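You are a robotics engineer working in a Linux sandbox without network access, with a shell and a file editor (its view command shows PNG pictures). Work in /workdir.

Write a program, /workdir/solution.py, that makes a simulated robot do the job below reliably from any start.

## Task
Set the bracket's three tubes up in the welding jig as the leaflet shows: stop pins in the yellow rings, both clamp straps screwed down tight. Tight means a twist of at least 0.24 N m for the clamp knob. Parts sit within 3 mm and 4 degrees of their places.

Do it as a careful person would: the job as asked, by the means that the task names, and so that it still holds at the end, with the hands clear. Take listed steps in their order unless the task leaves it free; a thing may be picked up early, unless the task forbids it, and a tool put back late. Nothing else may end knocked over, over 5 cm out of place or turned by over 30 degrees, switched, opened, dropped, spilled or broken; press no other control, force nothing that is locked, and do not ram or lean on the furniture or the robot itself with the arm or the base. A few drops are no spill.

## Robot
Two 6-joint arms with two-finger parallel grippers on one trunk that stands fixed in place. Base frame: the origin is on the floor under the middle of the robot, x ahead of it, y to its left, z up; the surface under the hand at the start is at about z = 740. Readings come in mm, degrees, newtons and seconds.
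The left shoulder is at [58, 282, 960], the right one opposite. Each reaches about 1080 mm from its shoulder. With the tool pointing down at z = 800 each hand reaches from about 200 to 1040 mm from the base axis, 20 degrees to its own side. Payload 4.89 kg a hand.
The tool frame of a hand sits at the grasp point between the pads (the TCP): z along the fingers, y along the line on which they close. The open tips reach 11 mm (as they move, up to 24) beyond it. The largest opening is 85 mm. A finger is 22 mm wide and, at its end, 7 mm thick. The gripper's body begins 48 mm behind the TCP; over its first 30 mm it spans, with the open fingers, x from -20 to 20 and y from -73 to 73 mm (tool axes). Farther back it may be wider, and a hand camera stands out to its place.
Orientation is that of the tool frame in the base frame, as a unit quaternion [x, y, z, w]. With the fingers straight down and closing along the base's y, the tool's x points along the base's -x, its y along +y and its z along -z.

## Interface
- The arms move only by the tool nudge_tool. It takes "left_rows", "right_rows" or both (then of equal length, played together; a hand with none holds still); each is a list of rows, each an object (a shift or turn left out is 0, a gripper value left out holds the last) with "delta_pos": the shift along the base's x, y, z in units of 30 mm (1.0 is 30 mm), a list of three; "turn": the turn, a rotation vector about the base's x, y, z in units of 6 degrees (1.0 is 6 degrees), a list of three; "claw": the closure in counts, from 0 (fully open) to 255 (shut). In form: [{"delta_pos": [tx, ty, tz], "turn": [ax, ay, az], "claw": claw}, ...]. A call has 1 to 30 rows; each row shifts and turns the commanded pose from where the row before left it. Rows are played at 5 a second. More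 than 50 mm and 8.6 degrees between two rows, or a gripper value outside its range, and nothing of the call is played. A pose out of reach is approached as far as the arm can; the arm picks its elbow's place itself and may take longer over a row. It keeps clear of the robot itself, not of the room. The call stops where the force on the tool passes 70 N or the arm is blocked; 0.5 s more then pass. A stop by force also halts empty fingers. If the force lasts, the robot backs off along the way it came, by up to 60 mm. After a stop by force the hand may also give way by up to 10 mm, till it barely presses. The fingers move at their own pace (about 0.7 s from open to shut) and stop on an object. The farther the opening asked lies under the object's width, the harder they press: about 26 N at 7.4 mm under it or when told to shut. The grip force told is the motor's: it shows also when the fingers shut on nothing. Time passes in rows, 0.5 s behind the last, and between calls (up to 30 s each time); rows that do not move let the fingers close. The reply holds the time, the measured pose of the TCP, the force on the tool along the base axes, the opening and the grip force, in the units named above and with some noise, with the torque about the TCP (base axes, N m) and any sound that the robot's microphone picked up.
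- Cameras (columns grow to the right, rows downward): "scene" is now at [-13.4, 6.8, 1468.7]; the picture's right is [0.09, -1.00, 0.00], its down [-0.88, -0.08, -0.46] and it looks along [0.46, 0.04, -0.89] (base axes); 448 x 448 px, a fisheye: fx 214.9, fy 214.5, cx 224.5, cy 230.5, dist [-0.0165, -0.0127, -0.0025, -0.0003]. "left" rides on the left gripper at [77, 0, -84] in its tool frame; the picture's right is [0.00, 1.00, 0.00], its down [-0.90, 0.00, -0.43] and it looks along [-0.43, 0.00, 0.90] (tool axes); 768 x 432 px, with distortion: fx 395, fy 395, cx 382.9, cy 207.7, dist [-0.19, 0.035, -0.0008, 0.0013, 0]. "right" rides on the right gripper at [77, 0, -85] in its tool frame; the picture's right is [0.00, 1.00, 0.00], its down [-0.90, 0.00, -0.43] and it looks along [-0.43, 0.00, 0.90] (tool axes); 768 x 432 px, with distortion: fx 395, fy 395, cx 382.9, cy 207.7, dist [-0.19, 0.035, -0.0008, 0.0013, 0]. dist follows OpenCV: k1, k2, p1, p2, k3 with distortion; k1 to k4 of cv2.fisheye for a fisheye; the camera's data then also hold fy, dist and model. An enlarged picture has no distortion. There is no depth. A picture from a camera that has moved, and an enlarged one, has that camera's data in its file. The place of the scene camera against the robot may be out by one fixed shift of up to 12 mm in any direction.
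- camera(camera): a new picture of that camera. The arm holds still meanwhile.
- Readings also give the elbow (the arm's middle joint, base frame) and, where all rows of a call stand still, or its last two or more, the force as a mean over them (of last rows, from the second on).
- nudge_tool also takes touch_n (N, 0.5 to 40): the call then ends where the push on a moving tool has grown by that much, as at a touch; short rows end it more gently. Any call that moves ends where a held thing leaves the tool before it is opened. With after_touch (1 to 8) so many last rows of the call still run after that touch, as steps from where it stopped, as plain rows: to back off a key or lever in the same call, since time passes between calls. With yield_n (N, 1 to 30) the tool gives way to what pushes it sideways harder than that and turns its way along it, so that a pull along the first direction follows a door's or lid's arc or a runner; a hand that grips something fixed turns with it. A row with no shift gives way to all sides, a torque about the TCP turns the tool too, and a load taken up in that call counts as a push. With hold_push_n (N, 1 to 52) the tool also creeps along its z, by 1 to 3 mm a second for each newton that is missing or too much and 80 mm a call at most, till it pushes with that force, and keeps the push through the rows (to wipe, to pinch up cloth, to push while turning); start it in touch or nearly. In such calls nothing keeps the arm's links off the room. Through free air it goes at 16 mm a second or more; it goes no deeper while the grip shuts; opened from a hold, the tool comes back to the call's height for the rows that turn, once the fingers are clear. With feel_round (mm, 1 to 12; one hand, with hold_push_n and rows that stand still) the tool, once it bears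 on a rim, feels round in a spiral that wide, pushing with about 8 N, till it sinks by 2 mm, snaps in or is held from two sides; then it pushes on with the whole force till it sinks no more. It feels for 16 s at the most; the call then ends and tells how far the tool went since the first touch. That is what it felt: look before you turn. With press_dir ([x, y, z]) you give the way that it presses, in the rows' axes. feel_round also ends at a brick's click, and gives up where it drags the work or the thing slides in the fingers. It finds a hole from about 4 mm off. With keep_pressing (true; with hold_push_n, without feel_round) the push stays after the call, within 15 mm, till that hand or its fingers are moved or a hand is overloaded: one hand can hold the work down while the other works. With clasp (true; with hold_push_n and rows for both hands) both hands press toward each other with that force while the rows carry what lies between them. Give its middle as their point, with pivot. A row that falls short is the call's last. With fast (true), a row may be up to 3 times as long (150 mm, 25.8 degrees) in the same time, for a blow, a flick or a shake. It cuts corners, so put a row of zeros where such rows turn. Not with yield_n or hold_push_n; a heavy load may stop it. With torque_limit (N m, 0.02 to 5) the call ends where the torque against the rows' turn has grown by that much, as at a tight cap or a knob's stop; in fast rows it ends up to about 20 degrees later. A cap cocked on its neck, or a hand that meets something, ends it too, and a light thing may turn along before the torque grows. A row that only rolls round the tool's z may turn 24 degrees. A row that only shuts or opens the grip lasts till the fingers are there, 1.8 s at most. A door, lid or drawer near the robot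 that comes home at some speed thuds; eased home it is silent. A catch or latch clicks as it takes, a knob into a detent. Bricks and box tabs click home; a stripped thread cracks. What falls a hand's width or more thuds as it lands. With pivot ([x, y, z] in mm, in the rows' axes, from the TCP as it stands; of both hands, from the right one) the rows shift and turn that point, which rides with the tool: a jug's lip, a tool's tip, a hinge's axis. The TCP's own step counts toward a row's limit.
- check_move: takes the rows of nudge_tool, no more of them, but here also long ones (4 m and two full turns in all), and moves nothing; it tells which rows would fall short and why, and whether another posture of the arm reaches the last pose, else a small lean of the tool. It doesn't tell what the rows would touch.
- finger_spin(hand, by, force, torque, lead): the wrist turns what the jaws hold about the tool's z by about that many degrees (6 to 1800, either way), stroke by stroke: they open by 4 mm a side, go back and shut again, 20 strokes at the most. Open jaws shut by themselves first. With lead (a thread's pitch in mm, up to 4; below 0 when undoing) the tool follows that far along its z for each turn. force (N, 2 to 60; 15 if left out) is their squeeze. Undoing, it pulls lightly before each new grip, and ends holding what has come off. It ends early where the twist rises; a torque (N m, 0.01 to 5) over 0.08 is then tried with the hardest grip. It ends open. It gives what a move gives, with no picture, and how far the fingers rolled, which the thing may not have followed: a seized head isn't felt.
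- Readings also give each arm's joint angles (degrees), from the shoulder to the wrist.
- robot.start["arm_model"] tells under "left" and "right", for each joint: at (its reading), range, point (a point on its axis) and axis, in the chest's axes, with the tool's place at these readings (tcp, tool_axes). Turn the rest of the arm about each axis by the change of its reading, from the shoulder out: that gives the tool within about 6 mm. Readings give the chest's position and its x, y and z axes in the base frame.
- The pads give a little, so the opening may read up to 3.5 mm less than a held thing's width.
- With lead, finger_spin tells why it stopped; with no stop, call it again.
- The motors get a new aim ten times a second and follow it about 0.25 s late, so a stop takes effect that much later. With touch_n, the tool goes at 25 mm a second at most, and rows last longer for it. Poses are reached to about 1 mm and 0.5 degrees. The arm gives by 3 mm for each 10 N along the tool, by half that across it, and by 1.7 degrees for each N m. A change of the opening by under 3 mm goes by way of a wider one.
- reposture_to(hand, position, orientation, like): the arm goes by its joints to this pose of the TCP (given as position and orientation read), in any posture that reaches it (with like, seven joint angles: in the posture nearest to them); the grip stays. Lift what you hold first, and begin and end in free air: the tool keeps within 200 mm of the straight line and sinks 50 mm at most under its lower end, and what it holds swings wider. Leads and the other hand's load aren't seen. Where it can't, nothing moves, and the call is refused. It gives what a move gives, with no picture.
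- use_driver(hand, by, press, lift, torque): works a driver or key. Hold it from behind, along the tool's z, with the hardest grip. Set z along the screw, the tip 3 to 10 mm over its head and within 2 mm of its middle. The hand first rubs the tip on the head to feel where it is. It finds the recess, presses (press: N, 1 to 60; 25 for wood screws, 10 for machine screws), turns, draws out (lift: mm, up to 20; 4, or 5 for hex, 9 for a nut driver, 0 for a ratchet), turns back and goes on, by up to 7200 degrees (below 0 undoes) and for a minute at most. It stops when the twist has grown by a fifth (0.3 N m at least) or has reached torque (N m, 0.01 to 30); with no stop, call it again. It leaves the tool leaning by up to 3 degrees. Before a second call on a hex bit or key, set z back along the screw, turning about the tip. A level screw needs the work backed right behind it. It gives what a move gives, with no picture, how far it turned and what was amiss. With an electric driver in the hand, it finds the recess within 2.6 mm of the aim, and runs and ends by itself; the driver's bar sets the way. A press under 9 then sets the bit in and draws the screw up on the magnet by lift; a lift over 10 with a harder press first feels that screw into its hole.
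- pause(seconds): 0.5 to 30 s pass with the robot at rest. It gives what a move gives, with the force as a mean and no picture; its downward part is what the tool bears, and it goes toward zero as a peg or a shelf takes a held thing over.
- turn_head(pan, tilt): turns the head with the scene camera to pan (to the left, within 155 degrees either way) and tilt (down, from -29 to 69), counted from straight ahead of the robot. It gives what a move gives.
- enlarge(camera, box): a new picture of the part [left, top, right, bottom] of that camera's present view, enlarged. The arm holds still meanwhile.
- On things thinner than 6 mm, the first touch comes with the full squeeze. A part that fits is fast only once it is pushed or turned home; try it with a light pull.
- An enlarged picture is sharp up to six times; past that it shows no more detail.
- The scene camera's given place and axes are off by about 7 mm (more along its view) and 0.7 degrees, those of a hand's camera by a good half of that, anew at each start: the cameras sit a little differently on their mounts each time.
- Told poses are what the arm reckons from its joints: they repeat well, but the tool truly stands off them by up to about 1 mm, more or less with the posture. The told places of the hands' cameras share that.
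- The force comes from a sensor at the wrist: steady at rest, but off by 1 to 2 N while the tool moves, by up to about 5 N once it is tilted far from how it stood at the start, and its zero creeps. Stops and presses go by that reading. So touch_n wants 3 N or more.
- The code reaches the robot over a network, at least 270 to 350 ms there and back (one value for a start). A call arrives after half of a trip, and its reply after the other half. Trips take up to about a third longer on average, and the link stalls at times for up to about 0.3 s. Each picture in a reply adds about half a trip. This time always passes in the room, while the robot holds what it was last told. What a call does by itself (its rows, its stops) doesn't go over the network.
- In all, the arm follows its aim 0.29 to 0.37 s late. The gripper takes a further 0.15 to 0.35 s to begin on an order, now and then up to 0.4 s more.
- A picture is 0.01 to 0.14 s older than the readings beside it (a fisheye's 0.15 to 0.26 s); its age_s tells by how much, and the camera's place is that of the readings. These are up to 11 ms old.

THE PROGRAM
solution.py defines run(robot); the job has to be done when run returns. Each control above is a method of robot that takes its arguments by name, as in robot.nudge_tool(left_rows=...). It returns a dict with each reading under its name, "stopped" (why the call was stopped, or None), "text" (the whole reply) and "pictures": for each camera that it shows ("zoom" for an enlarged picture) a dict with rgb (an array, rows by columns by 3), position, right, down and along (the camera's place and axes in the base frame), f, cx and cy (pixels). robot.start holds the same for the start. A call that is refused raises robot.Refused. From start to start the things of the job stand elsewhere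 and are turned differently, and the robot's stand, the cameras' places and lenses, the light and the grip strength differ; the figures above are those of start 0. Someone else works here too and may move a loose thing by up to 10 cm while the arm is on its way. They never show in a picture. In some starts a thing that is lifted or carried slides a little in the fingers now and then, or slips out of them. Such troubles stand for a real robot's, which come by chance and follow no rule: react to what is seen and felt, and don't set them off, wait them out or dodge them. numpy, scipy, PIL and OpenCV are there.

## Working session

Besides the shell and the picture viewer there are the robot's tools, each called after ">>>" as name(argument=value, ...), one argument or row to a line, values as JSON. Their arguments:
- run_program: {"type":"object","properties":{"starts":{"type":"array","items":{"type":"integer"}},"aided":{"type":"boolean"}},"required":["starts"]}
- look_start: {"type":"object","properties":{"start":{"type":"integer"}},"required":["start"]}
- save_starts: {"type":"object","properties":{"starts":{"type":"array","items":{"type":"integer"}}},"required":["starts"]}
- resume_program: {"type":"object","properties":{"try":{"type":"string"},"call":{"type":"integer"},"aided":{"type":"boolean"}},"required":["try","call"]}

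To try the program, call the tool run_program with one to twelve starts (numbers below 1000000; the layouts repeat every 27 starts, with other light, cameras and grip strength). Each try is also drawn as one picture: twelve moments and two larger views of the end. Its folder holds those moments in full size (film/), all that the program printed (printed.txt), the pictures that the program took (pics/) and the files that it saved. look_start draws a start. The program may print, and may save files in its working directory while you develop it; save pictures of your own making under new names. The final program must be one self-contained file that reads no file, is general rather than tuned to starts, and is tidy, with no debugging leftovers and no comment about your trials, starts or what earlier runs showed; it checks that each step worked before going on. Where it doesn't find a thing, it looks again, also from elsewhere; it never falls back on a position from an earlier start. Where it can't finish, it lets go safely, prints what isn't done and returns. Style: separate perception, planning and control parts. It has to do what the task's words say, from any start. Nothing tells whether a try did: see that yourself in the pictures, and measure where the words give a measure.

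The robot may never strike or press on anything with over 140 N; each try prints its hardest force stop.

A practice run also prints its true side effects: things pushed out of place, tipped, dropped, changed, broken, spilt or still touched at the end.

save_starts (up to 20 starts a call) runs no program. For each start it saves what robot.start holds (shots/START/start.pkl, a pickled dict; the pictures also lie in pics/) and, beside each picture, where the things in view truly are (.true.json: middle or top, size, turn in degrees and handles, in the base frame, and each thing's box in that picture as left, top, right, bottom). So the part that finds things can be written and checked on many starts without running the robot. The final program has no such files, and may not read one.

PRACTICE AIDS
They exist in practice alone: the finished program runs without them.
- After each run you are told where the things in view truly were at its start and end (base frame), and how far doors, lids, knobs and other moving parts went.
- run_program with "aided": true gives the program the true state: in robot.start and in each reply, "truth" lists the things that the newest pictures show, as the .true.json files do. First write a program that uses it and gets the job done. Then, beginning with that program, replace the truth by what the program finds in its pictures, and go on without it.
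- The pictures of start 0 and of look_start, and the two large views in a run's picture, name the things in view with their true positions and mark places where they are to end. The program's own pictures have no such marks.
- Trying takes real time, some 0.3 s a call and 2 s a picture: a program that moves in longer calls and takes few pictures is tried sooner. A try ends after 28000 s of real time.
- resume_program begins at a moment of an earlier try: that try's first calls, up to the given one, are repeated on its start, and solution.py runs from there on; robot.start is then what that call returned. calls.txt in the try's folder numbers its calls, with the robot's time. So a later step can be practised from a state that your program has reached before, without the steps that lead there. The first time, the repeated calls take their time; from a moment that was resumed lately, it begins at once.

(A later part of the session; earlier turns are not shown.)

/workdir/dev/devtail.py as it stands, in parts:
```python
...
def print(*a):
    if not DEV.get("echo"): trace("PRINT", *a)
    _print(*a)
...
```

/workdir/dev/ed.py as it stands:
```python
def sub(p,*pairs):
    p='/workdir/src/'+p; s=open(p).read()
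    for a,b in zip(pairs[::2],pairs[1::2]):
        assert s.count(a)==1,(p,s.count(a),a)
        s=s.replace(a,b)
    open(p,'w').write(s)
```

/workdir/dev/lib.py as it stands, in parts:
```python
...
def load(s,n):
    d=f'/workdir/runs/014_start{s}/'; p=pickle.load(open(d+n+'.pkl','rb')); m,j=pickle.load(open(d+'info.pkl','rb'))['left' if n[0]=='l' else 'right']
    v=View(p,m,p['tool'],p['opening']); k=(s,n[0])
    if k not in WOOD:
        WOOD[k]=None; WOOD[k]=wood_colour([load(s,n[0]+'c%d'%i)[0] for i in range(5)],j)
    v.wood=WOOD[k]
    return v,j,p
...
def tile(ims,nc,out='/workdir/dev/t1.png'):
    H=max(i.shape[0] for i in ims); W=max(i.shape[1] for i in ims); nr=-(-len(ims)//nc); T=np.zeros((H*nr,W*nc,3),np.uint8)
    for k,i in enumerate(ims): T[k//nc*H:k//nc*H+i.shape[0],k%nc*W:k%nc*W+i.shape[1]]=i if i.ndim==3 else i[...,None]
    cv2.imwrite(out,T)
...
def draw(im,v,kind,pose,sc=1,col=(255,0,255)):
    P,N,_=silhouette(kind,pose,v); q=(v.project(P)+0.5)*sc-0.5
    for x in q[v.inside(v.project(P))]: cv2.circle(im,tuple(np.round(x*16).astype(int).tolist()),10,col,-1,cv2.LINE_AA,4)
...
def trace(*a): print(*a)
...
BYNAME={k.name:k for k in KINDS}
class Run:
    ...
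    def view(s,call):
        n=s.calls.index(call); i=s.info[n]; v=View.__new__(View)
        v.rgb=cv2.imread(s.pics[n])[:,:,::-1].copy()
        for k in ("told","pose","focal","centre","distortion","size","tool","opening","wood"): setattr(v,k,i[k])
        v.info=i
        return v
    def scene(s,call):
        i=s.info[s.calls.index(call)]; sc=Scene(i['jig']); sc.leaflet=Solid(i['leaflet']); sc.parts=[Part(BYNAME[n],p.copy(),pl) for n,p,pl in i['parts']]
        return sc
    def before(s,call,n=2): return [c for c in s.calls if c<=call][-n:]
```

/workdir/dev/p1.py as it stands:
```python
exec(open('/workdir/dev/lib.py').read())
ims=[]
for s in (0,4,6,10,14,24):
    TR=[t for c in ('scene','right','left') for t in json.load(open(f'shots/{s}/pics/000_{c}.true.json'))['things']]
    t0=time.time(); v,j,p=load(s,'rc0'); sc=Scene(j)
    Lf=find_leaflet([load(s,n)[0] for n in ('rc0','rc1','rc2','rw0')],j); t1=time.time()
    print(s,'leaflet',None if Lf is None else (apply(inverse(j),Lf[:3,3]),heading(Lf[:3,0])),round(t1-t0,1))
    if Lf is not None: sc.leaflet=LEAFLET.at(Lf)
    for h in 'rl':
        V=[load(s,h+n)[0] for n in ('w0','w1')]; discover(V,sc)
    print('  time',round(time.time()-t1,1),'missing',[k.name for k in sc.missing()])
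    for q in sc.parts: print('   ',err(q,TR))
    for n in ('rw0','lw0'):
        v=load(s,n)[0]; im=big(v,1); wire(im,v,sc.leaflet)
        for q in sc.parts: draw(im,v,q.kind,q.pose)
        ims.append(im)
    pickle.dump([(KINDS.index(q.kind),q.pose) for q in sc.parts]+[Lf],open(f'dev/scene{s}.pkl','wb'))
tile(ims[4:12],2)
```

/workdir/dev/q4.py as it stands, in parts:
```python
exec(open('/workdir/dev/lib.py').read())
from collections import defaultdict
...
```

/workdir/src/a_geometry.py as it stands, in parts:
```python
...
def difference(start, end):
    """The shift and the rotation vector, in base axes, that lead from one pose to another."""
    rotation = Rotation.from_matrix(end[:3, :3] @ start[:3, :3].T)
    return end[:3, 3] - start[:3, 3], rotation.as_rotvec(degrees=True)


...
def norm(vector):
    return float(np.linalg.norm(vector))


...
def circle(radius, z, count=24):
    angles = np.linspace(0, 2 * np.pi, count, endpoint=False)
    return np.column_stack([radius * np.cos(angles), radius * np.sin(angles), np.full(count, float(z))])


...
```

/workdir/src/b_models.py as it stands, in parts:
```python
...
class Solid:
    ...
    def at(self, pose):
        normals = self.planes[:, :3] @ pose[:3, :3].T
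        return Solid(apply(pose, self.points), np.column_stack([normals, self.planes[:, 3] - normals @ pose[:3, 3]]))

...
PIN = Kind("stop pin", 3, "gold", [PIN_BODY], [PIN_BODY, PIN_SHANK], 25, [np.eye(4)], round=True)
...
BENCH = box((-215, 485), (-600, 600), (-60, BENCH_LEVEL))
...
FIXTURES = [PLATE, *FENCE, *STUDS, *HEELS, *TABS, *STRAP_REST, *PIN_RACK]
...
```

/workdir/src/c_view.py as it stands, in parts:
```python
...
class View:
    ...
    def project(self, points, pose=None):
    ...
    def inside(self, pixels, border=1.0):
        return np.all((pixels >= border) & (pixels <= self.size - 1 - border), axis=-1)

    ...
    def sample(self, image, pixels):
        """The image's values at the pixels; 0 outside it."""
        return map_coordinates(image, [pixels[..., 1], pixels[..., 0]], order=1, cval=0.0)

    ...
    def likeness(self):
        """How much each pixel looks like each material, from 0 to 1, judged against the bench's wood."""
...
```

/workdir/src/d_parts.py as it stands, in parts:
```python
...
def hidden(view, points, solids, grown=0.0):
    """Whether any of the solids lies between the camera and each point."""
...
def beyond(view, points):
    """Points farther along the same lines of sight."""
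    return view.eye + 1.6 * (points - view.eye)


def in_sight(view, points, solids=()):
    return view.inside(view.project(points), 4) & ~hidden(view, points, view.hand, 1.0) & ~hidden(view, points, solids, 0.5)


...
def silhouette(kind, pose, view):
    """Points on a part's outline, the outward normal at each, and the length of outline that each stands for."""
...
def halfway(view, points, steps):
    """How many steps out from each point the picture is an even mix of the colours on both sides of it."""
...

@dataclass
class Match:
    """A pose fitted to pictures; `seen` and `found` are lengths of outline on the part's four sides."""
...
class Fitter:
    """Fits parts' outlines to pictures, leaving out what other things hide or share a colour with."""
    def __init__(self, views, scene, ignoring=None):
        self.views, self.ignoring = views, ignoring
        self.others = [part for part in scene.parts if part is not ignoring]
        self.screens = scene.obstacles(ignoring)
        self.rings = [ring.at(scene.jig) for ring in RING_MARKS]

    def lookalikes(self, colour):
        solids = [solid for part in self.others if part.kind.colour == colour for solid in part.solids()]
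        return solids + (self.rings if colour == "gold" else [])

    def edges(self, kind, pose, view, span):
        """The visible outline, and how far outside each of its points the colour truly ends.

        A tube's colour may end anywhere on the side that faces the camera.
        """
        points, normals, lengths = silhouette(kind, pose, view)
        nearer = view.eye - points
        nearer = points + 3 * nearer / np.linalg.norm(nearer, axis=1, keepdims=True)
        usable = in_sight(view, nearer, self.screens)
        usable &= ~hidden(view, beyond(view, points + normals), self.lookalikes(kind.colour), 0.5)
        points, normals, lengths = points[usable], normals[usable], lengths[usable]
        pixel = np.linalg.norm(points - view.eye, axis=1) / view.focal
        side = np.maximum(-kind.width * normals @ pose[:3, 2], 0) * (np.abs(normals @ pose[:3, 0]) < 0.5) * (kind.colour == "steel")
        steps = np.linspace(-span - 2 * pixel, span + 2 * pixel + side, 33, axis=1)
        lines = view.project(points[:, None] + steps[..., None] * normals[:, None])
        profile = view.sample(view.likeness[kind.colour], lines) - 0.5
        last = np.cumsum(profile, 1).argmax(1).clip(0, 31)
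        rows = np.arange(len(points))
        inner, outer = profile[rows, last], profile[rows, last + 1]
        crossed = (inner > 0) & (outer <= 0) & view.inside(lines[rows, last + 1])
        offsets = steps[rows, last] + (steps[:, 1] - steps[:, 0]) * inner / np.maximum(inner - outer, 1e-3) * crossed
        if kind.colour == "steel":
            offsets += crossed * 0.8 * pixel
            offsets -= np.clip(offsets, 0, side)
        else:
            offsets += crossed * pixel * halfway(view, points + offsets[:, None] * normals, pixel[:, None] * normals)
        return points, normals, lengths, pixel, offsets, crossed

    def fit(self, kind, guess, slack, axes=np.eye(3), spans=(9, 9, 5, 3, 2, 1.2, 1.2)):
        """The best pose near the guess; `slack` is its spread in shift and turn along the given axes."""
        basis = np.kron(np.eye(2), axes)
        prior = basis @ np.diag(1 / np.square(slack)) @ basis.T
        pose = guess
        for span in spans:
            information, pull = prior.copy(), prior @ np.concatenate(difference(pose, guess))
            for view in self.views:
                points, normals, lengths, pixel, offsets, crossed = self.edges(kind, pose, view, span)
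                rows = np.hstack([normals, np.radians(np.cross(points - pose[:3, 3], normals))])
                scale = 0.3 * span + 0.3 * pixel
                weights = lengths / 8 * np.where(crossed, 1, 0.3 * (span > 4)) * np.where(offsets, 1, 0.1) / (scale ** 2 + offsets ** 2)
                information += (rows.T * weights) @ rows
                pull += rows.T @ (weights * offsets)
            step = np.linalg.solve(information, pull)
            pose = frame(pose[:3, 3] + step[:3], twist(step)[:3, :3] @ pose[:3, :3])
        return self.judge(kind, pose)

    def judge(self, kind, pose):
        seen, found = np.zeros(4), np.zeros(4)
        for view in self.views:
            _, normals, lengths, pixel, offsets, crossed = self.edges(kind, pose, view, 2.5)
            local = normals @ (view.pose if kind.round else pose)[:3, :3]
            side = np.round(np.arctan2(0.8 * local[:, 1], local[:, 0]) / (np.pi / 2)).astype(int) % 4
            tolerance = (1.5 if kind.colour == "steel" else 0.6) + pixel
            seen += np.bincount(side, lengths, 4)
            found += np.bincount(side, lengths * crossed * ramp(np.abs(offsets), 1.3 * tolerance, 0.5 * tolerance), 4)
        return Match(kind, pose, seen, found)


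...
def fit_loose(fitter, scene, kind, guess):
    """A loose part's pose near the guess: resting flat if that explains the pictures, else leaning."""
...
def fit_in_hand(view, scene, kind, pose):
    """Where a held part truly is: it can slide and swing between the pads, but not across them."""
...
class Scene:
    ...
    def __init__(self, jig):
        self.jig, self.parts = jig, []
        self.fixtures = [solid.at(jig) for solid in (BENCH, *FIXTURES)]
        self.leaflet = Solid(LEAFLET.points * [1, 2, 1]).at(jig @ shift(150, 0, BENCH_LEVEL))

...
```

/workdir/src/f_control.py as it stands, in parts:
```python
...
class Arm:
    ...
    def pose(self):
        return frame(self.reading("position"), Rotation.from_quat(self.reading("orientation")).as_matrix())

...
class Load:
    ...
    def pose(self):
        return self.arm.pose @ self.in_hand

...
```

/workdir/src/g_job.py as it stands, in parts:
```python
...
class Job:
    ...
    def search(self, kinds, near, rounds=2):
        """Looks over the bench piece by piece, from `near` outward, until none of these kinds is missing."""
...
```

```bash
cd /workdir; cat > dev/sum.py <<'E'
"""short digest of runs: anomalies only"""
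import sys,glob,re,pickle,numpy as np
for d in sorted(glob.glob('/workdir/runs/'+sys.argv[1]+'_start*')):
    print('=====',d.split('/')[-1]); L=open(d+'/trace.txt').read().splitlines(); tq=[]; Fm=0
    def vec(s): return [np.array([float(x) for x in m.split()]) for m in re.findall(r'\[([-\d. e+]+)\]',s)[1:]]
    for l in L:
        w=l.split(); show=False
        if len(w)<2: continue
        if w[1] in('PRINT','STOP') : show=True
        elif w[1]=='pick': v=vec(l); show=' False ' in l or not re.search(r'\] 0 (left|right)',l) or np.linalg.norm(v[1])>2 or (len(v)>2 and np.linalg.norm(v[2])>2.5) or float(re.search(r'corr \[.*?\] ([\d.]+)',l)[1])<0.8
        elif w[1]=='close': show=float(w[3])<0.8
        elif w[1]=='in': v=vec(l); show=w[3]!='True' or float(w[4])<0.75 or np.linalg.norm(v[0])>2 or np.linalg.norm(v[1])>2 or np.linalg.norm(v[2])>1.5 or (len(v)>3 and np.linalg.norm(v[3][:2])>1.6)
        elif w[1]=='placed': v=vec(l); show=np.linalg.norm(v[0])>2
        elif w[1]=='sits': v=vec(l); show=' False ' in l or float(re.search(r'(True|False) ([\d.]+)',l)[2])<0.8 or np.linalg.norm(v[0][:2])>1.8 or abs(v[0][2])>2.4
        elif w[1]=='turned':
            Fm=max(Fm,np.linalg.norm(vec(l)[0]))
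            if w[5]=='5' or w[6]=='True': tq.append(f"{w[2]}:{w[4]}" if w[6]=='True' else w[4])
        elif w[1] not in('==','jig','search','sits'): show=True
        if w[1]=='sits' and tq: print('   screw',' '.join(tq),'Fmax',round(Fm)); tq=[]; Fm=0
        if show: print(l[:210].replace('; the commanded pose is now the measured one',''))
E
python dev/sum.py 018
```

```text
===== 018_start0
[92] pick long tube [818.8 163.4 752.5] 0 right True 7.1 tilt 30 corr [ 1.8 -0.5 -0.1] 0.99 TRUE-this [-2.7  1.1  0.1] yaw -0 tilt 0
[101] in hand False 0.6 [-0.1  0.  -0. ] [ 0.3 -0.   0.2] jig [-0.4 -0.1  0.5] TRUE-this [-0.7 -2.5  0.1] yaw -0 tilt 0
[110] placed [-0.4  2.7 -0.1] [-1.7 -0.8 -2.2]
[187] PRINT Trouble: the stop pin is no longer where it was.
[197] pick stop pin [ 828.  -242.8  752.5] 0 right False 13.3 tilt 0 corr [ 0.4 -0.6 -0.1] 0.82 TRUE-this [-1.   0.8  0.1] yaw 0 tilt 90
[200] close False 0.74 [37.6 18.5 36.9 23.3] [-0.6 -0.3  0.1]
[216] close False 0.78 [38.  22.  36.4 21.9] [-0.4 -0.  -0.1]
[220] in hand True 0.98 [ 3.3  2.9 -2.4] [-4.6  4.5  0. ] jig [0.1 0.1 0.9] TRUE-this [-3.4 -2.5  1.2] yaw 0 tilt 0
[246] in hand True 1.0 [-0.   0.  -0.1] [ 0.  -0.1  0. ] jig [ 0.3 -0.2  0.7] TRUE-this [-1.9  0.4 -0.2] yaw -0 tilt 0
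[288] PRINT Trouble: the clamp knob is no longer where it was.
[305] in hand True 0.97 [ 0.1 -0.5  0.2] [ 0.  -0.   0.5] jig [ 0.1 -0.2  0.9] TRUE-this [-1.9 -0.3  0.1] yaw 0 tilt 1
   screw 2171:-0.16 0.17 0.22 0.27 0.33 0.37 0.39 0.25 0.23 0.22 0.10 2225:-0.46 0.54 Fmax 12
   screw 2174:-0.13 0.17 0.18 0.26 0.18 0.33 0.44 Fmax 11
[466] PRINT The bracket is set up and both knobs are tight.
===== 018_start11
[74] in hand False 0.69 [0.1 0.5 0.1] [0.1 0.  0. ] jig [-0.2  0.3  0.3] TRUE-this [ 0.5  0.3 -0.1] yaw 0 tilt 1
[137] placed [-2.1 -0.5  0.2] [ 0.8 -1.2 -2.7]
   screw 2174:-0.16 0.23 0.08 0.24 0.08 0.26 0.34 0.28 0.46 Fmax 10
[450] in hand True 0.99 [-0.6  0.3 -0.3] [-0.1  0.2 -1.7] jig [0.  0.2 0. ] TRUE-this [-1.5 -1.4  0.4] yaw 0 tilt 1
   screw 2171:-0.13 0.18 0.17 0.18 0.01 0.23 0.16 0.30 0.43 Fmax 7
[524] PRINT The bracket is set up and both knobs are tight.
===== 018_start4
[60] STOP stopped in row 3 (right hand): it sank and bears again, or is held from two sides
[226] STOP stopped in row 3 (right hand): it sank and bears again, or is held from two sides
[239] pick clamp strap [ 697.4 -374.1  750.8] 36 right False 13.7 tilt 0 corr [ 0.6 -0.1 -0.1] 1.0 TRUE-this [-1.   0.2 -0.1] yaw 0 tilt 36
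[242] close False 0.0 [23.1 84.5 26.  80. ] [0. 0. 0.]
[242] PRINT Trouble: the clamp strap has been moved.
[248] PRINT Trouble: the clamp strap is no longer where it was.
   screw 2169:-0.21 0.15 0.22 0.13 0.10 0.27 0.33 0.42 Fmax 8
   screw 2175:-0.15 0.24 0.24 0.25 0.17 0.07 0.24 0.32 0.35 0.45 Fmax 9
[443] PRINT The bracket is set up and both knobs are tight.
===== 018_start6
[88] in hand False 0.57 [0.  0.3 0. ] [ 0. -0.  0.] jig [0.4 0.4 0.6] TRUE-this [-1.3 -0.9  0.2] yaw 0 tilt 1
[199] PRINT Trouble: the stop pin is no longer where it was.
[211] pick stop pin [ 863.5 -158.5  752.4] 0 right False 13.1 tilt 0 corr [-0.4  0.2 -0.1] 0.81 TRUE-this [-0.5 -0.7 -0.3] yaw 0 tilt 90
[214] close False 0.71 [37.4 18.5 37.4 23.4] [ 0.1 -0.3 -0.1]
[236] in hand True 0.97 [ 2.7  2.9 -1.9] [-4.1  4.3  0. ] jig [0.  0.4 0.8] TRUE-this [-1.7 -2.4  0.7] yaw 0 tilt 0
[255] pick clamp strap [ 697.  -264.7  753.9] 12 right True 1.4 tilt 12 corr [ 0.2 -0.4 -0.2] 1.0 TRUE-this [-0.1 -0.9 -0.3] yaw -0 tilt 11
[268] STOP stopped in row 3 (right hand): it sank and bears again, or is held from two sides
   screw 2214:-0.22 0.25 0.33 0.45 Fmax 12
   screw 2177:-0.13 0.13 0.20 0.21 0.23 0.29 0.40 0.47 Fmax 10
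[461] PRINT The bracket is set up and both knobs are tight.
```

```bash
cd /workdir && cat > dev/knob.py <<'E'
import pickle,sys,glob,re,numpy as np
for d in sorted(glob.glob('/workdir/runs/'+sys.argv[1]+'_start*')):
    s,l=pickle.load(open(d+'/log.pkl','rb')); out=[]; y0=None
    for line in open(d+'/trace.txt'):
        w=line.split()
        if w[1]=='turned' and (w[5]=='5' or w[6]=='True'):
            n,k,r=l[int(w[0][1:-1])-1]; h='left' if 'left_rows' in k else 'right'
            t=min((t for t in r['truth'] if t['name']=='clamp knob'),key=lambda t:np.linalg.norm(np.array(t['centre'])-r[h+'_position']))
            if y0 is None: y0=t['yaw']; t0=int(w[2])
            out.append(f"{int(w[2])-t0}/{(y0-t['yaw']+180)%360-180:.0f}:{w[4]}(w{r[h+'_gripper_width']:.0f},{r[h+'_finger_force']:.0f})")
        elif w[1]=='sits' and out: print(d[-8:],t0,' '.join(out)); out=[]; y0=None
E
python dev/knob.py 018
```

```text
8_start0 2171 0/0:-0.16(w35,26) 5/4:0.17(w35,27) 10/9:0.22(w35,26) 15/14:0.27(w35,25) 20/18:0.33(w35,26) 25/21:0.37(w35,25) 30/22:0.39(w36,26) 35/22:0.25(w36,25) 40/23:0.23(w36,26) 45/23:0.22(w36,26) 50/23:0.10(w35,26) 54/23:-0.46(w34,26) 59/26:0.54(w34,26)
8_start0 2174 0/0:-0.13(w34,26) 5/4:0.17(w34,26) 10/9:0.18(w34,26) 15/14:0.26(w34,26) 20/19:0.18(w34,26) 25/23:0.33(w34,26) 30/28:0.44(w34,26)
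_start11 2174 0/0:-0.16(w36,36) 5/2:0.23(w36,37) 10/5:0.08(w36,37) 15/6:0.24(w36,36) 20/6:0.08(w35,37) 25/8:0.26(w34,36) 30/12:0.34(w34,36) 35/16:0.28(w34,37) 40/20:0.46(w34,36)
_start11 2171 0/0:-0.13(w36,37) 5/4:0.18(w36,37) 10/8:0.17(w36,37) 15/11:0.18(w36,37) 20/11:0.01(w35,37) 25/14:0.23(w34,36) 30/18:0.16(w34,37) 35/23:0.30(w34,36) 40/27:0.43(w34,37)
8_start4 2169 0/0:-0.21(w36,28) 5/4:0.15(w36,27) 10/7:0.22(w36,28) 15/8:0.13(w35,27) 20/8:0.10(w34,26) 25/12:0.27(w34,25) 30/16:0.33(w34,25) 35/20:0.42(w34,25)
8_start4 2175 0/0:-0.15(w36,29) 5/4:0.24(w36,29) 10/7:0.24(w36,28) 15/8:0.25(w36,28) 20/8:0.17(w35,29) 25/8:0.07(w35,29) 30/12:0.24(w34,29) 35/16:0.32(w34,28) 40/20:0.35(w34,28) 45/25:0.45(w34,29)
8_start6 2214 0/0:-0.22(w34,42) 5/3:0.25(w34,42) 10/7:0.33(w34,42) 15/12:0.45(w34,42)
8_start6 2177 0/0:-0.13(w34,38) 5/5:0.13(w34,38) 10/9:0.20(w34,38) 15/14:0.21(w34,37) 20/19:0.23(w34,38) 25/23:0.29(w34,38) 30/28:0.40(w34,38) 35/32:0.47(w34,39)
```

```bash
cd /workdir && cat > dev/q5.py <<'E'
exec(open('/workdir/dev/lib.py').read())
ims=[]
for a in sys.argv[1:]:
    d,c=a.split(':'); R=Run(d); c=int(c); v=R.view(c); sc=R.scene(c); k,P=BYNAME[v.info['load'][0]],v.info['load'][1]
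    m=fit_in_hand(v,sc,k,P); print(a,k.name,m.good,m.seen,m.found,*difference(P,m.pose))
    im=v.rgb[:,:,::-1].copy(); draw(im,v,k,P); draw(im,v,k,m.pose,col=(255,255,0))
    lk=cv2.cvtColor((v.likeness[k.colour]*255).astype(np.uint8),cv2.COLOR_GRAY2BGR)
    F=Fitter([v],sc); F.screens=[]; pts,n,l,px,off,cr=F.edges(k,P,v,2.5)
    for q,ok in zip(v.project(pts),cr): cv2.circle(lk,tuple(np.round(q).astype(int).tolist()),2,(0,255,0) if ok else (0,0,255),-1)
    ims+=[im[:,134:634],lk[:,134:634]]
tile(ims,4)
E
python dev/q5.py 018_start0:220 018_start6:236 018_start6:88 018_start11:74 018_start0:101 018_start11:450
```

```text
018_start0:220 stop pin True [ 8.3 22.2  8.2 21.4] [ 8.3 21.2  8.2 21.4] [ 3.3  2.9 -2.4] [-4.6  4.5  0. ]
018_start6:236 stop pin True [ 8.3 22.2 11.  21.4] [ 8.3 20.7 10.4 21.4] [ 2.7  2.9 -1.9] [-4.1  4.3  0. ]
018_start6:88 stop pin False [ 6.1 21.7  6.  22.5] [ 3.5  0.   6.  22.5] [0.  0.3 0. ] [ 0. -0.  0.]
018_start11:74 stop pin False [13.3 21.4 16.1 22.1] [12.6  0.  15.3 22.1] [0.1 0.5 0.1] [0.1 0.  0. ]
018_start0:101 long tube False [24.  70.3  0.  76.7] [ 0.  49.2  0.  52.9] [-0.1  0.  -0. ] [ 0.3 -0.   0.2]
018_start11:450 clamp knob True [10.7 31.4 16.2 24.2] [10.7 31.3 15.8 24.2] [-0.6  0.3 -0.3] [-0.1  0.2 -1.7]
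```

View /workdir/dev/t1.png

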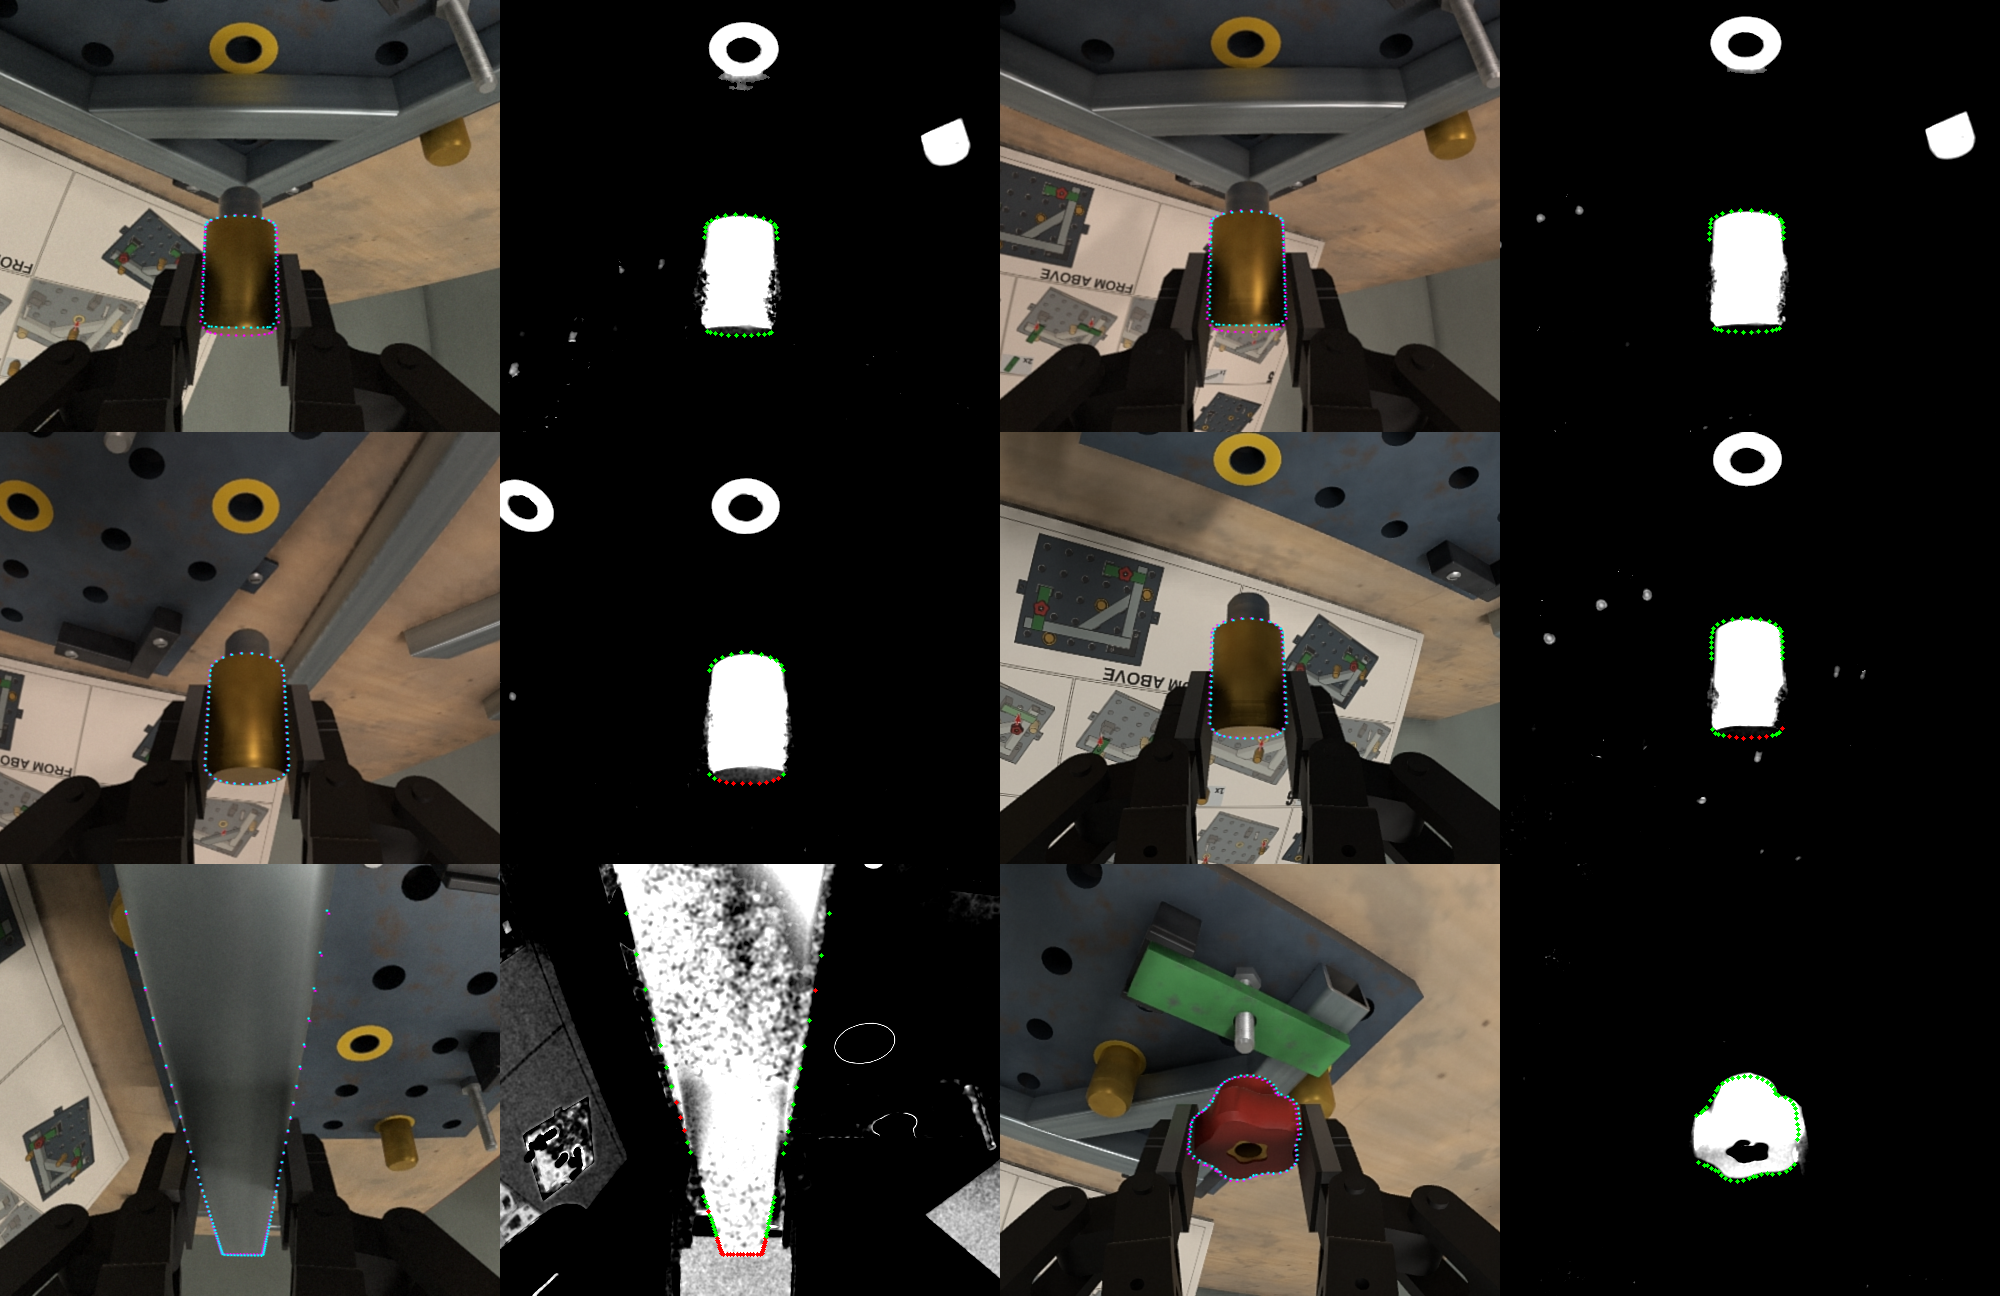

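```bash
cd /workdir && cat > dev/q6.py <<'E'
"""refresh failure: run:call:kindname"""
exec(open('/workdir/dev/lib.py').read())
ims=[]
for a in sys.argv[1:]:
    d,c,kn=a.split(':'); R=Run(d); cs=R.before(int(c)); V=[R.view(c) for c in cs]; sc=R.scene(cs[0])
    def dist(p): return sum(norm(v.project(p.centre)-(384,140)) for v in V)
    part=min((p for p in sc.parts if kn in p.kind.name and not p.placed),key=dist); k=part.kind
    F=Fitter(V,sc,part); m=fit_loose(F,sc,k,part.pose)
    print(a,'was',part.centre,part.pose[:3,2],'fit',m.pose[:3,3],m.good,m.whole,m.seen,m.found,[(t['centre'],t['tilt']) for t in V[1].info['truth'] or [] if kn in t['name']])
    for v in V:
        im=v.rgb[:,:,::-1].copy(); draw(im,v,k,part.pose); draw(im,v,k,m.pose,col=(255,255,0))
        lk=cv2.cvtColor((v.likeness[k.colour]*255).astype(np.uint8),cv2.COLOR_GRAY2BGR)
        pts,n,l,px,off,cr=F.edges(k,m.pose,v,2.5)
        for q,ok in zip(v.project(pts),cr): cv2.circle(lk,tuple(np.round(q).astype(int).tolist()),1,(0,255,0) if ok else (0,0,255),-1)
        if k.colour=='steel': ims+=[im,lk]
        else: ims+=[cv2.resize(x[20:260,234:534],None,fx=1.5,fy=1.5,interpolation=cv2.INTER_CUBIC) for x in (im,lk)]
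tile(ims,2 if k.colour=='steel' else 4)
E
python dev/q6.py 018_start0:187:pin 018_start6:199:pin 018_start0:288:knob
```

```text
018_start0:187:pin was [ 827.9 -241.8  752.5] [ 0.3 -0.9  0. ] fit [ 828.  -242.8  752.5] False False [84.4 60.7 52.2 31.4] [75.5 59.  45.4  4.3] [([812.0, 75.0, 766.0], 0), ([825.0, -236.0, 752.0], 90), ([963.0, -126.0, 766.0], 0)]
018_start6:199:pin was [ 863.  -158.7  752.4] [-0.1 -1.  -0. ] fit [ 863.6 -158.5  752.4] False False [82.2 34.5 81.8 38.3] [73.8 34.  76.4  7. ] [([863.0, -152.0, 752.0], 90), ([914.0, -25.0, 766.0], 0), ([763.0, 175.0, 766.0], 0)]
018_start0:288:knob was [ 692.7 -284.5  752. ] [-0. -0.  1.] fit [ 692.8 -284.7  752. ] False False [87.5 52.3 61.  50.2] [77.9 51.8 50.  11.5] [([692.0, -284.0, 752.0], 0), ([688.0, -113.0, 752.0], 0)]
```

View /workdir/dev/t1.png

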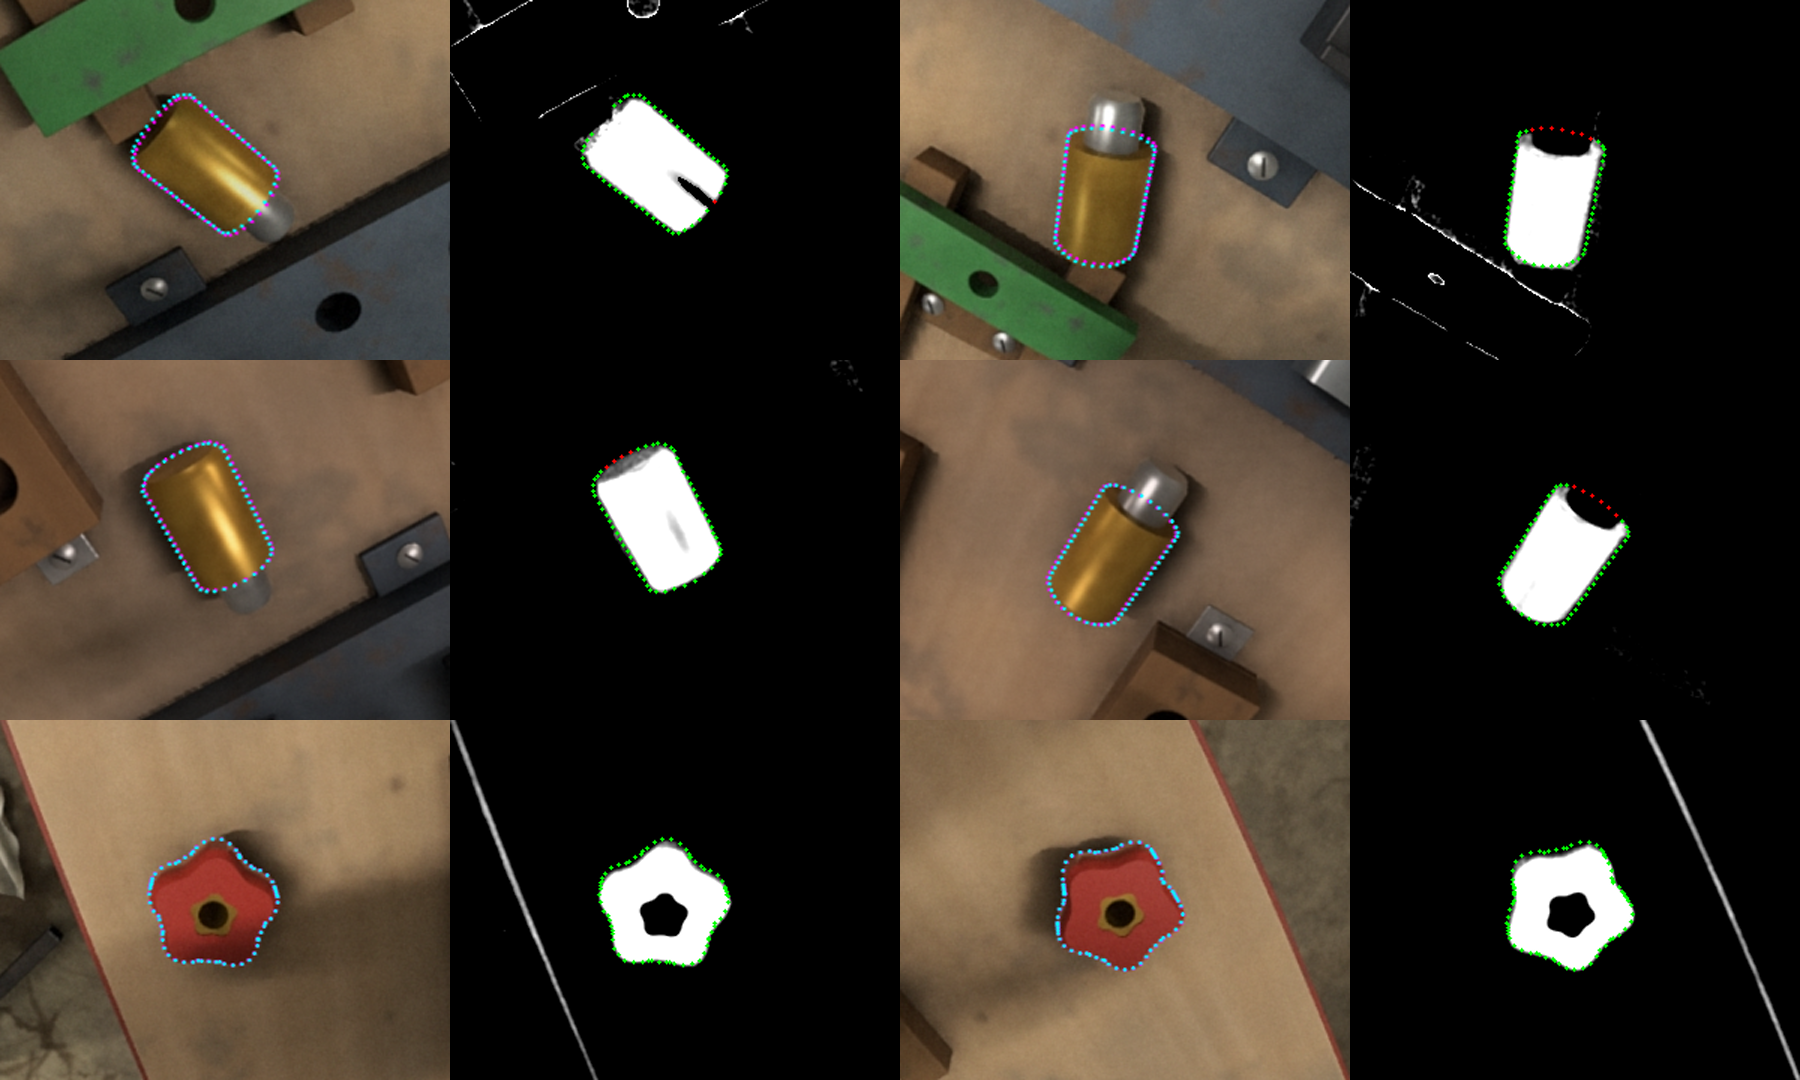

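```bash
cd /workdir && python - <<'E'
exec(open('dev/ed.py').read())
sub('d_parts.py','''    """Points farther along the same lines of sight."""
    return view.eye + 1.6 * (points - view.eye)
''','''    """Points far along the same lines of sight."""
    rays = points - view.eye
    return view.eye + 1200 * rays / np.linalg.norm(rays, axis=1, keepdims=True)
''','''@dataclass
class Match:''','''def leeway(kind, pose, normals, to_eye):
    """How far inside and outside its outline a part's colour may end: metal seen aslant mirrors the room."""
    upward, facing = normals @ pose[:3, 2], to_eye @ pose[:3, 2]
    end_face = np.maximum(upward * facing, 0) * (np.abs(facing) < 0.6) * (kind is PIN)
    side_face = np.maximum(-upward, 0) * (np.abs(normals @ pose[:3, 0]) < 0.5) * (kind.colour == "steel")
    return -kind.width * end_face, kind.width * side_face


@dataclass
class Match:''')
s=open('src/d_parts.py').read()
i=s.index('    def edges('); j=s.index('    def fit(self')
s=s[:i]+'''    def edges(self, kind, pose, view, span):
        """The visible outline, and how far outside each of its points the colour truly ends."""
        points, normals, lengths = silhouette(kind, pose, view)
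        distances = np.linalg.norm(view.eye - points, axis=1)
        to_eye, behind = (view.eye - points) / distances[:, None], beyond(view, points + normals)
        usable = in_sight(view, points + 3 * to_eye, self.screens) & ~hidden(view, behind, self.lookalikes(kind.colour), 0.5)
        if kind.colour == "steel":
            usable &= hidden(view, behind, [self.scene.bench]) & ~hidden(view, behind, [self.scene.leaflet])
        points, normals, lengths, pixel = points[usable], normals[usable], lengths[usable], distances[usable] / view.focal
        inward, outward = leeway(kind, pose, normals, to_eye[usable])
        steps = np.linspace(inward - span - 2 * pixel, outward + span + 2 * pixel, 33, axis=1)
        lines = view.project(points[:, None] + steps[..., None] * normals[:, None])
        profile = view.sample(view.likeness[kind.colour], lines) - 0.5
        last = np.cumsum(profile, 1).argmax(1).clip(0, 31)
        rows = np.arange(len(points))
        inner, outer = profile[rows, last], profile[rows, last + 1]
        crossed = (inner > 0) & (outer <= 0) & view.inside(lines[rows, last + 1])
        offsets = steps[rows, last] + (steps[:, 1] - steps[:, 0]) * inner / np.maximum(inner - outer, 1e-3) * crossed
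        blur = 0.8 if kind.colour == "steel" else halfway(view, points + offsets[:, None] * normals, pixel[:, None] * normals)
        offsets += crossed * pixel * blur
        return points, normals, lengths, pixel, offsets - np.clip(offsets, inward, outward), crossed

'''+s[j:]
open('src/d_parts.py','w').write(s)
sub('d_parts.py','''        self.views, self.ignoring = views, ignoring
''','''        self.views, self.scene, self.ignoring = views, scene, ignoring
''','1.3 * tolerance, 0.5 * tolerance','2 * tolerance, 0.5 * tolerance','(1.5 if kind.colour == "steel" else 0.6)','(1.0 if kind.colour == "steel" else 0.6)',
'''        self.fixtures = [solid.at(jig) for solid in (BENCH, *FIXTURES)]
''','''        self.bench = BENCH.at(jig)
        self.fixtures = [self.bench] + [solid.at(jig) for solid in FIXTURES]
''')
E
python dev/q6.py 018_start0:187:pin 018_start6:199:pin 018_start0:288:knob | cut -c1-200; python dev/q5.py 018_start0:220 018_start6:236 018_start6:88 018_start11:74 018_start0:101 018_start11:450; python dev/p1.py | awk '/time/{print} /dyaw/{print}' | head -70
```

```text
018_start0:187:pin was [ 827.9 -241.8  752.5] [ 0.3 -0.9  0. ] fit [ 828.1 -243.   752.5] True True [84.4 60.7 52.2 31.4] [77.9 60.3 50.8 31. ] [([812.0, 75.0, 766.0], 0), ([825.0, -236.0, 752.0], 90)
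018_start6:199:pin was [ 863.  -158.7  752.4] [-0.1 -1.  -0. ] fit [ 863.6 -158.6  752.4] True True [82.2 34.5 81.8 38.3] [80.8 34.2 80.7 38.3] [([863.0, -152.0, 752.0], 90), ([914.0, -25.0, 766.0], 0
018_start0:288:knob was [ 692.7 -284.5  752. ] [-0. -0.  1.] fit [ 692.8 -284.7  752. ] True True [87.5 52.3 61.  50.2] [81.8 52.  54.6 24.8] [([692.0, -284.0, 752.0], 0), ([688.0, -113.0, 752.0], 0)]
018_start0:220 stop pin True [ 6.7 22.6  6.6 21.9] [ 6.7 22.6  6.6 21.9] [0.2 0.  0.1] [-0. -0. -0.]
018_start6:236 stop pin True [ 8.6 22.5 11.3 21.8] [ 8.6 22.5 11.3 21.8] [0.1 0.4 0.1] [-0.1  0.1  0. ]
018_start6:88 stop pin True [ 6.1 21.7  6.  22.5] [ 6.1 21.7  6.  22.5] [0.  0.2 0.1] [ 0.  0. -0.]
018_start11:74 stop pin True [13.3 21.4 16.1 22.1] [13.3 21.4 16.1 22.1] [0.  0.4 0.1] [0.1 0.  0. ]
018_start0:101 long tube True [ 0.  50.   0.  60.8] [ 0.  42.2  0.  50.1] [-0.2  0.  -0.2] [ 0.1 -0.   0.2]
018_start11:450 clamp knob True [10.7 31.4 16.2 24.2] [10.7 31.3 16.  24.2] [-0.6  0.3 -0.3] [-0.1  0.2 -1.7]
  time 2.8 missing []
    p pin [ 0.8 -0.6  0.5] dyaw -0.0 lean 0/0
    p pin [1.  0.  0.5] dyaw 0.0 lean 90/90
    p pin [ 1.1 -0.6  0.5] dyaw 0.0 lean 0/0
     knob [1.5 0.3 0.5] dyaw -0.4 lean 0/0
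     knob [0.9 0.  0.5] dyaw -1.0 lean 0/0
    strap [ 1.5 -0.6  0.5] dyaw 0.3 lean 0/0
    strap [0.9 0.2 0.5] dyaw 0.2 lean 0/0
     tube [ 1.9 -1.   0.5] dyaw 0.2 lean 0/0
     tube [1.  1.  0.5] dyaw 0.4 lean 0/0
    brace [ 1.2 -0.4  0.5] dyaw -0.1 lean 0/0
  time 2.1 missing []
    p pin [ 0.7 -0.3  0.1] dyaw -0.0 lean 0/0
    p pin [-0.  -0.   0.1] dyaw 0.0 lean 0/0
    p pin [ 0.3 -0.5  0.1] dyaw -0.0 lean 0/0
     knob [0.1 0.5 0.1] dyaw 0.3 lean 0/0
     knob [ 0.4 -0.6  0.1] dyaw 0.1 lean 0/0
    strap [ 0.7 -0.3 -6.4] dyaw 0.1 lean 0/36
    strap [ 0.  -0.4  0.1] dyaw -0.3 lean 0/0
    brace [ 0.6 -0.8  0.1] dyaw -0.0 lean 0/0
     tube [-0.4  0.3  0.1] dyaw 0.2 lean 0/0
     tube [-0.3  0.4  0.1] dyaw -0.1 lean 0/0
  time 2.2 missing []
    p pin [-0.5  0.4  0.3] dyaw -0.0 lean 0/0
    p pin [0.1 0.5 0.8] dyaw -0.0 lean 90/90
    p pin [-0.4  0.8  0.3] dyaw 0.0 lean 0/0
     knob [0.1 0.4 0.3] dyaw 0.4 lean 0/0
     knob [0.1 0.6 0.3] dyaw 0.4 lean 0/0
    strap [-0.2  0.8  0. ] dyaw 0.2 lean 34/11
    strap [0.2 0.5 0.3] dyaw -0.4 lean 0/0
     tube [-0.2 -0.7  0.3] dyaw -0.3 lean 0/0
     tube [ 1.  -0.   0.3] dyaw 0.2 lean 0/0
    brace [-0.4  0.8  0.3] dyaw 0.5 lean 0/0
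  time 2.6 missing []
    p pin [-0.9  0.8  1. ] dyaw -0.0 lean 0/0
    p pin [-0.1  0.3  1. ] dyaw -0.0 lean 0/0
    p pin [-0.6 -0.2  1. ] dyaw -0.0 lean 0/0
     knob [-0. -0.  1.] dyaw 0.6 lean 0/0
     knob [-1.2  0.3  1. ] dyaw -0.5 lean 0/0
    strap [ 0.6 -0.4 -2.1] dyaw 0.0 lean 43/44
    strap [-1.  0.  1.] dyaw 0.1 lean 0/0
     tube [-2.7 -1.6  1. ] dyaw -0.3 lean 0/0
    brace [-1.9 -0.8  1. ] dyaw 0.2 lean 0/0
     tube [-2.2 -1.9  1. ] dyaw -0.5 lean 0/0
  time 2.2 missing []
    p pin [1.3 0.3 1. ] dyaw -0.0 lean 90/90
    p pin [1.3 1.  1. ] dyaw -0.0 lean 0/0
    p pin [1.1 0.8 1. ] dyaw 0.0 lean 0/0
     knob [1.6 0.6 1. ] dyaw 0.7 lean 0/0
     knob [1.3 0.6 1. ] dyaw 0.3 lean 0/0
    strap [0.8 0.6 1. ] dyaw 0.2 lean 0/0
    strap [1.4 0.4 1. ] dyaw -0.5 lean 0/0
     tube [ 0.3 -1.2  1. ] dyaw 0.2 lean 0/0
    brace [ 0.4 -2.   1. ] dyaw 0.7 lean 0/0
     tube [ 1.1 -0.4  1. ] dyaw -0.3 lean 0/0
  time 2.1 missing []
    p pin [-0.3 -0.8  0.1] dyaw 0.0 lean 0/0
    p pin [-1.1 -0.5  0.1] dyaw 0.0 lean 0/0
    p pin [-1.4 -2.1  0.1] dyaw 0.0 lean 0/0
     knob [-0.8 -1.8  0.1] dyaw -0.7 lean 0/0
     knob [-0.7 -2.8  0.1] dyaw -0.8 lean 0/0
    strap [-1.2 -1.2 -1. ] dyaw -0.3 lean 40/39
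    strap [-0.6 -1.4  0.1] dyaw -0.4 lean 0/0
     tube [-1.3 -4.8  0.1] dyaw -0.6 lean 0/0
    brace [-1.9 -0.6  0.1] dyaw 0.2 lean 0/0
     tube [-1.3 -0.9  0.1] dyaw 0.6 lean 0/0
```

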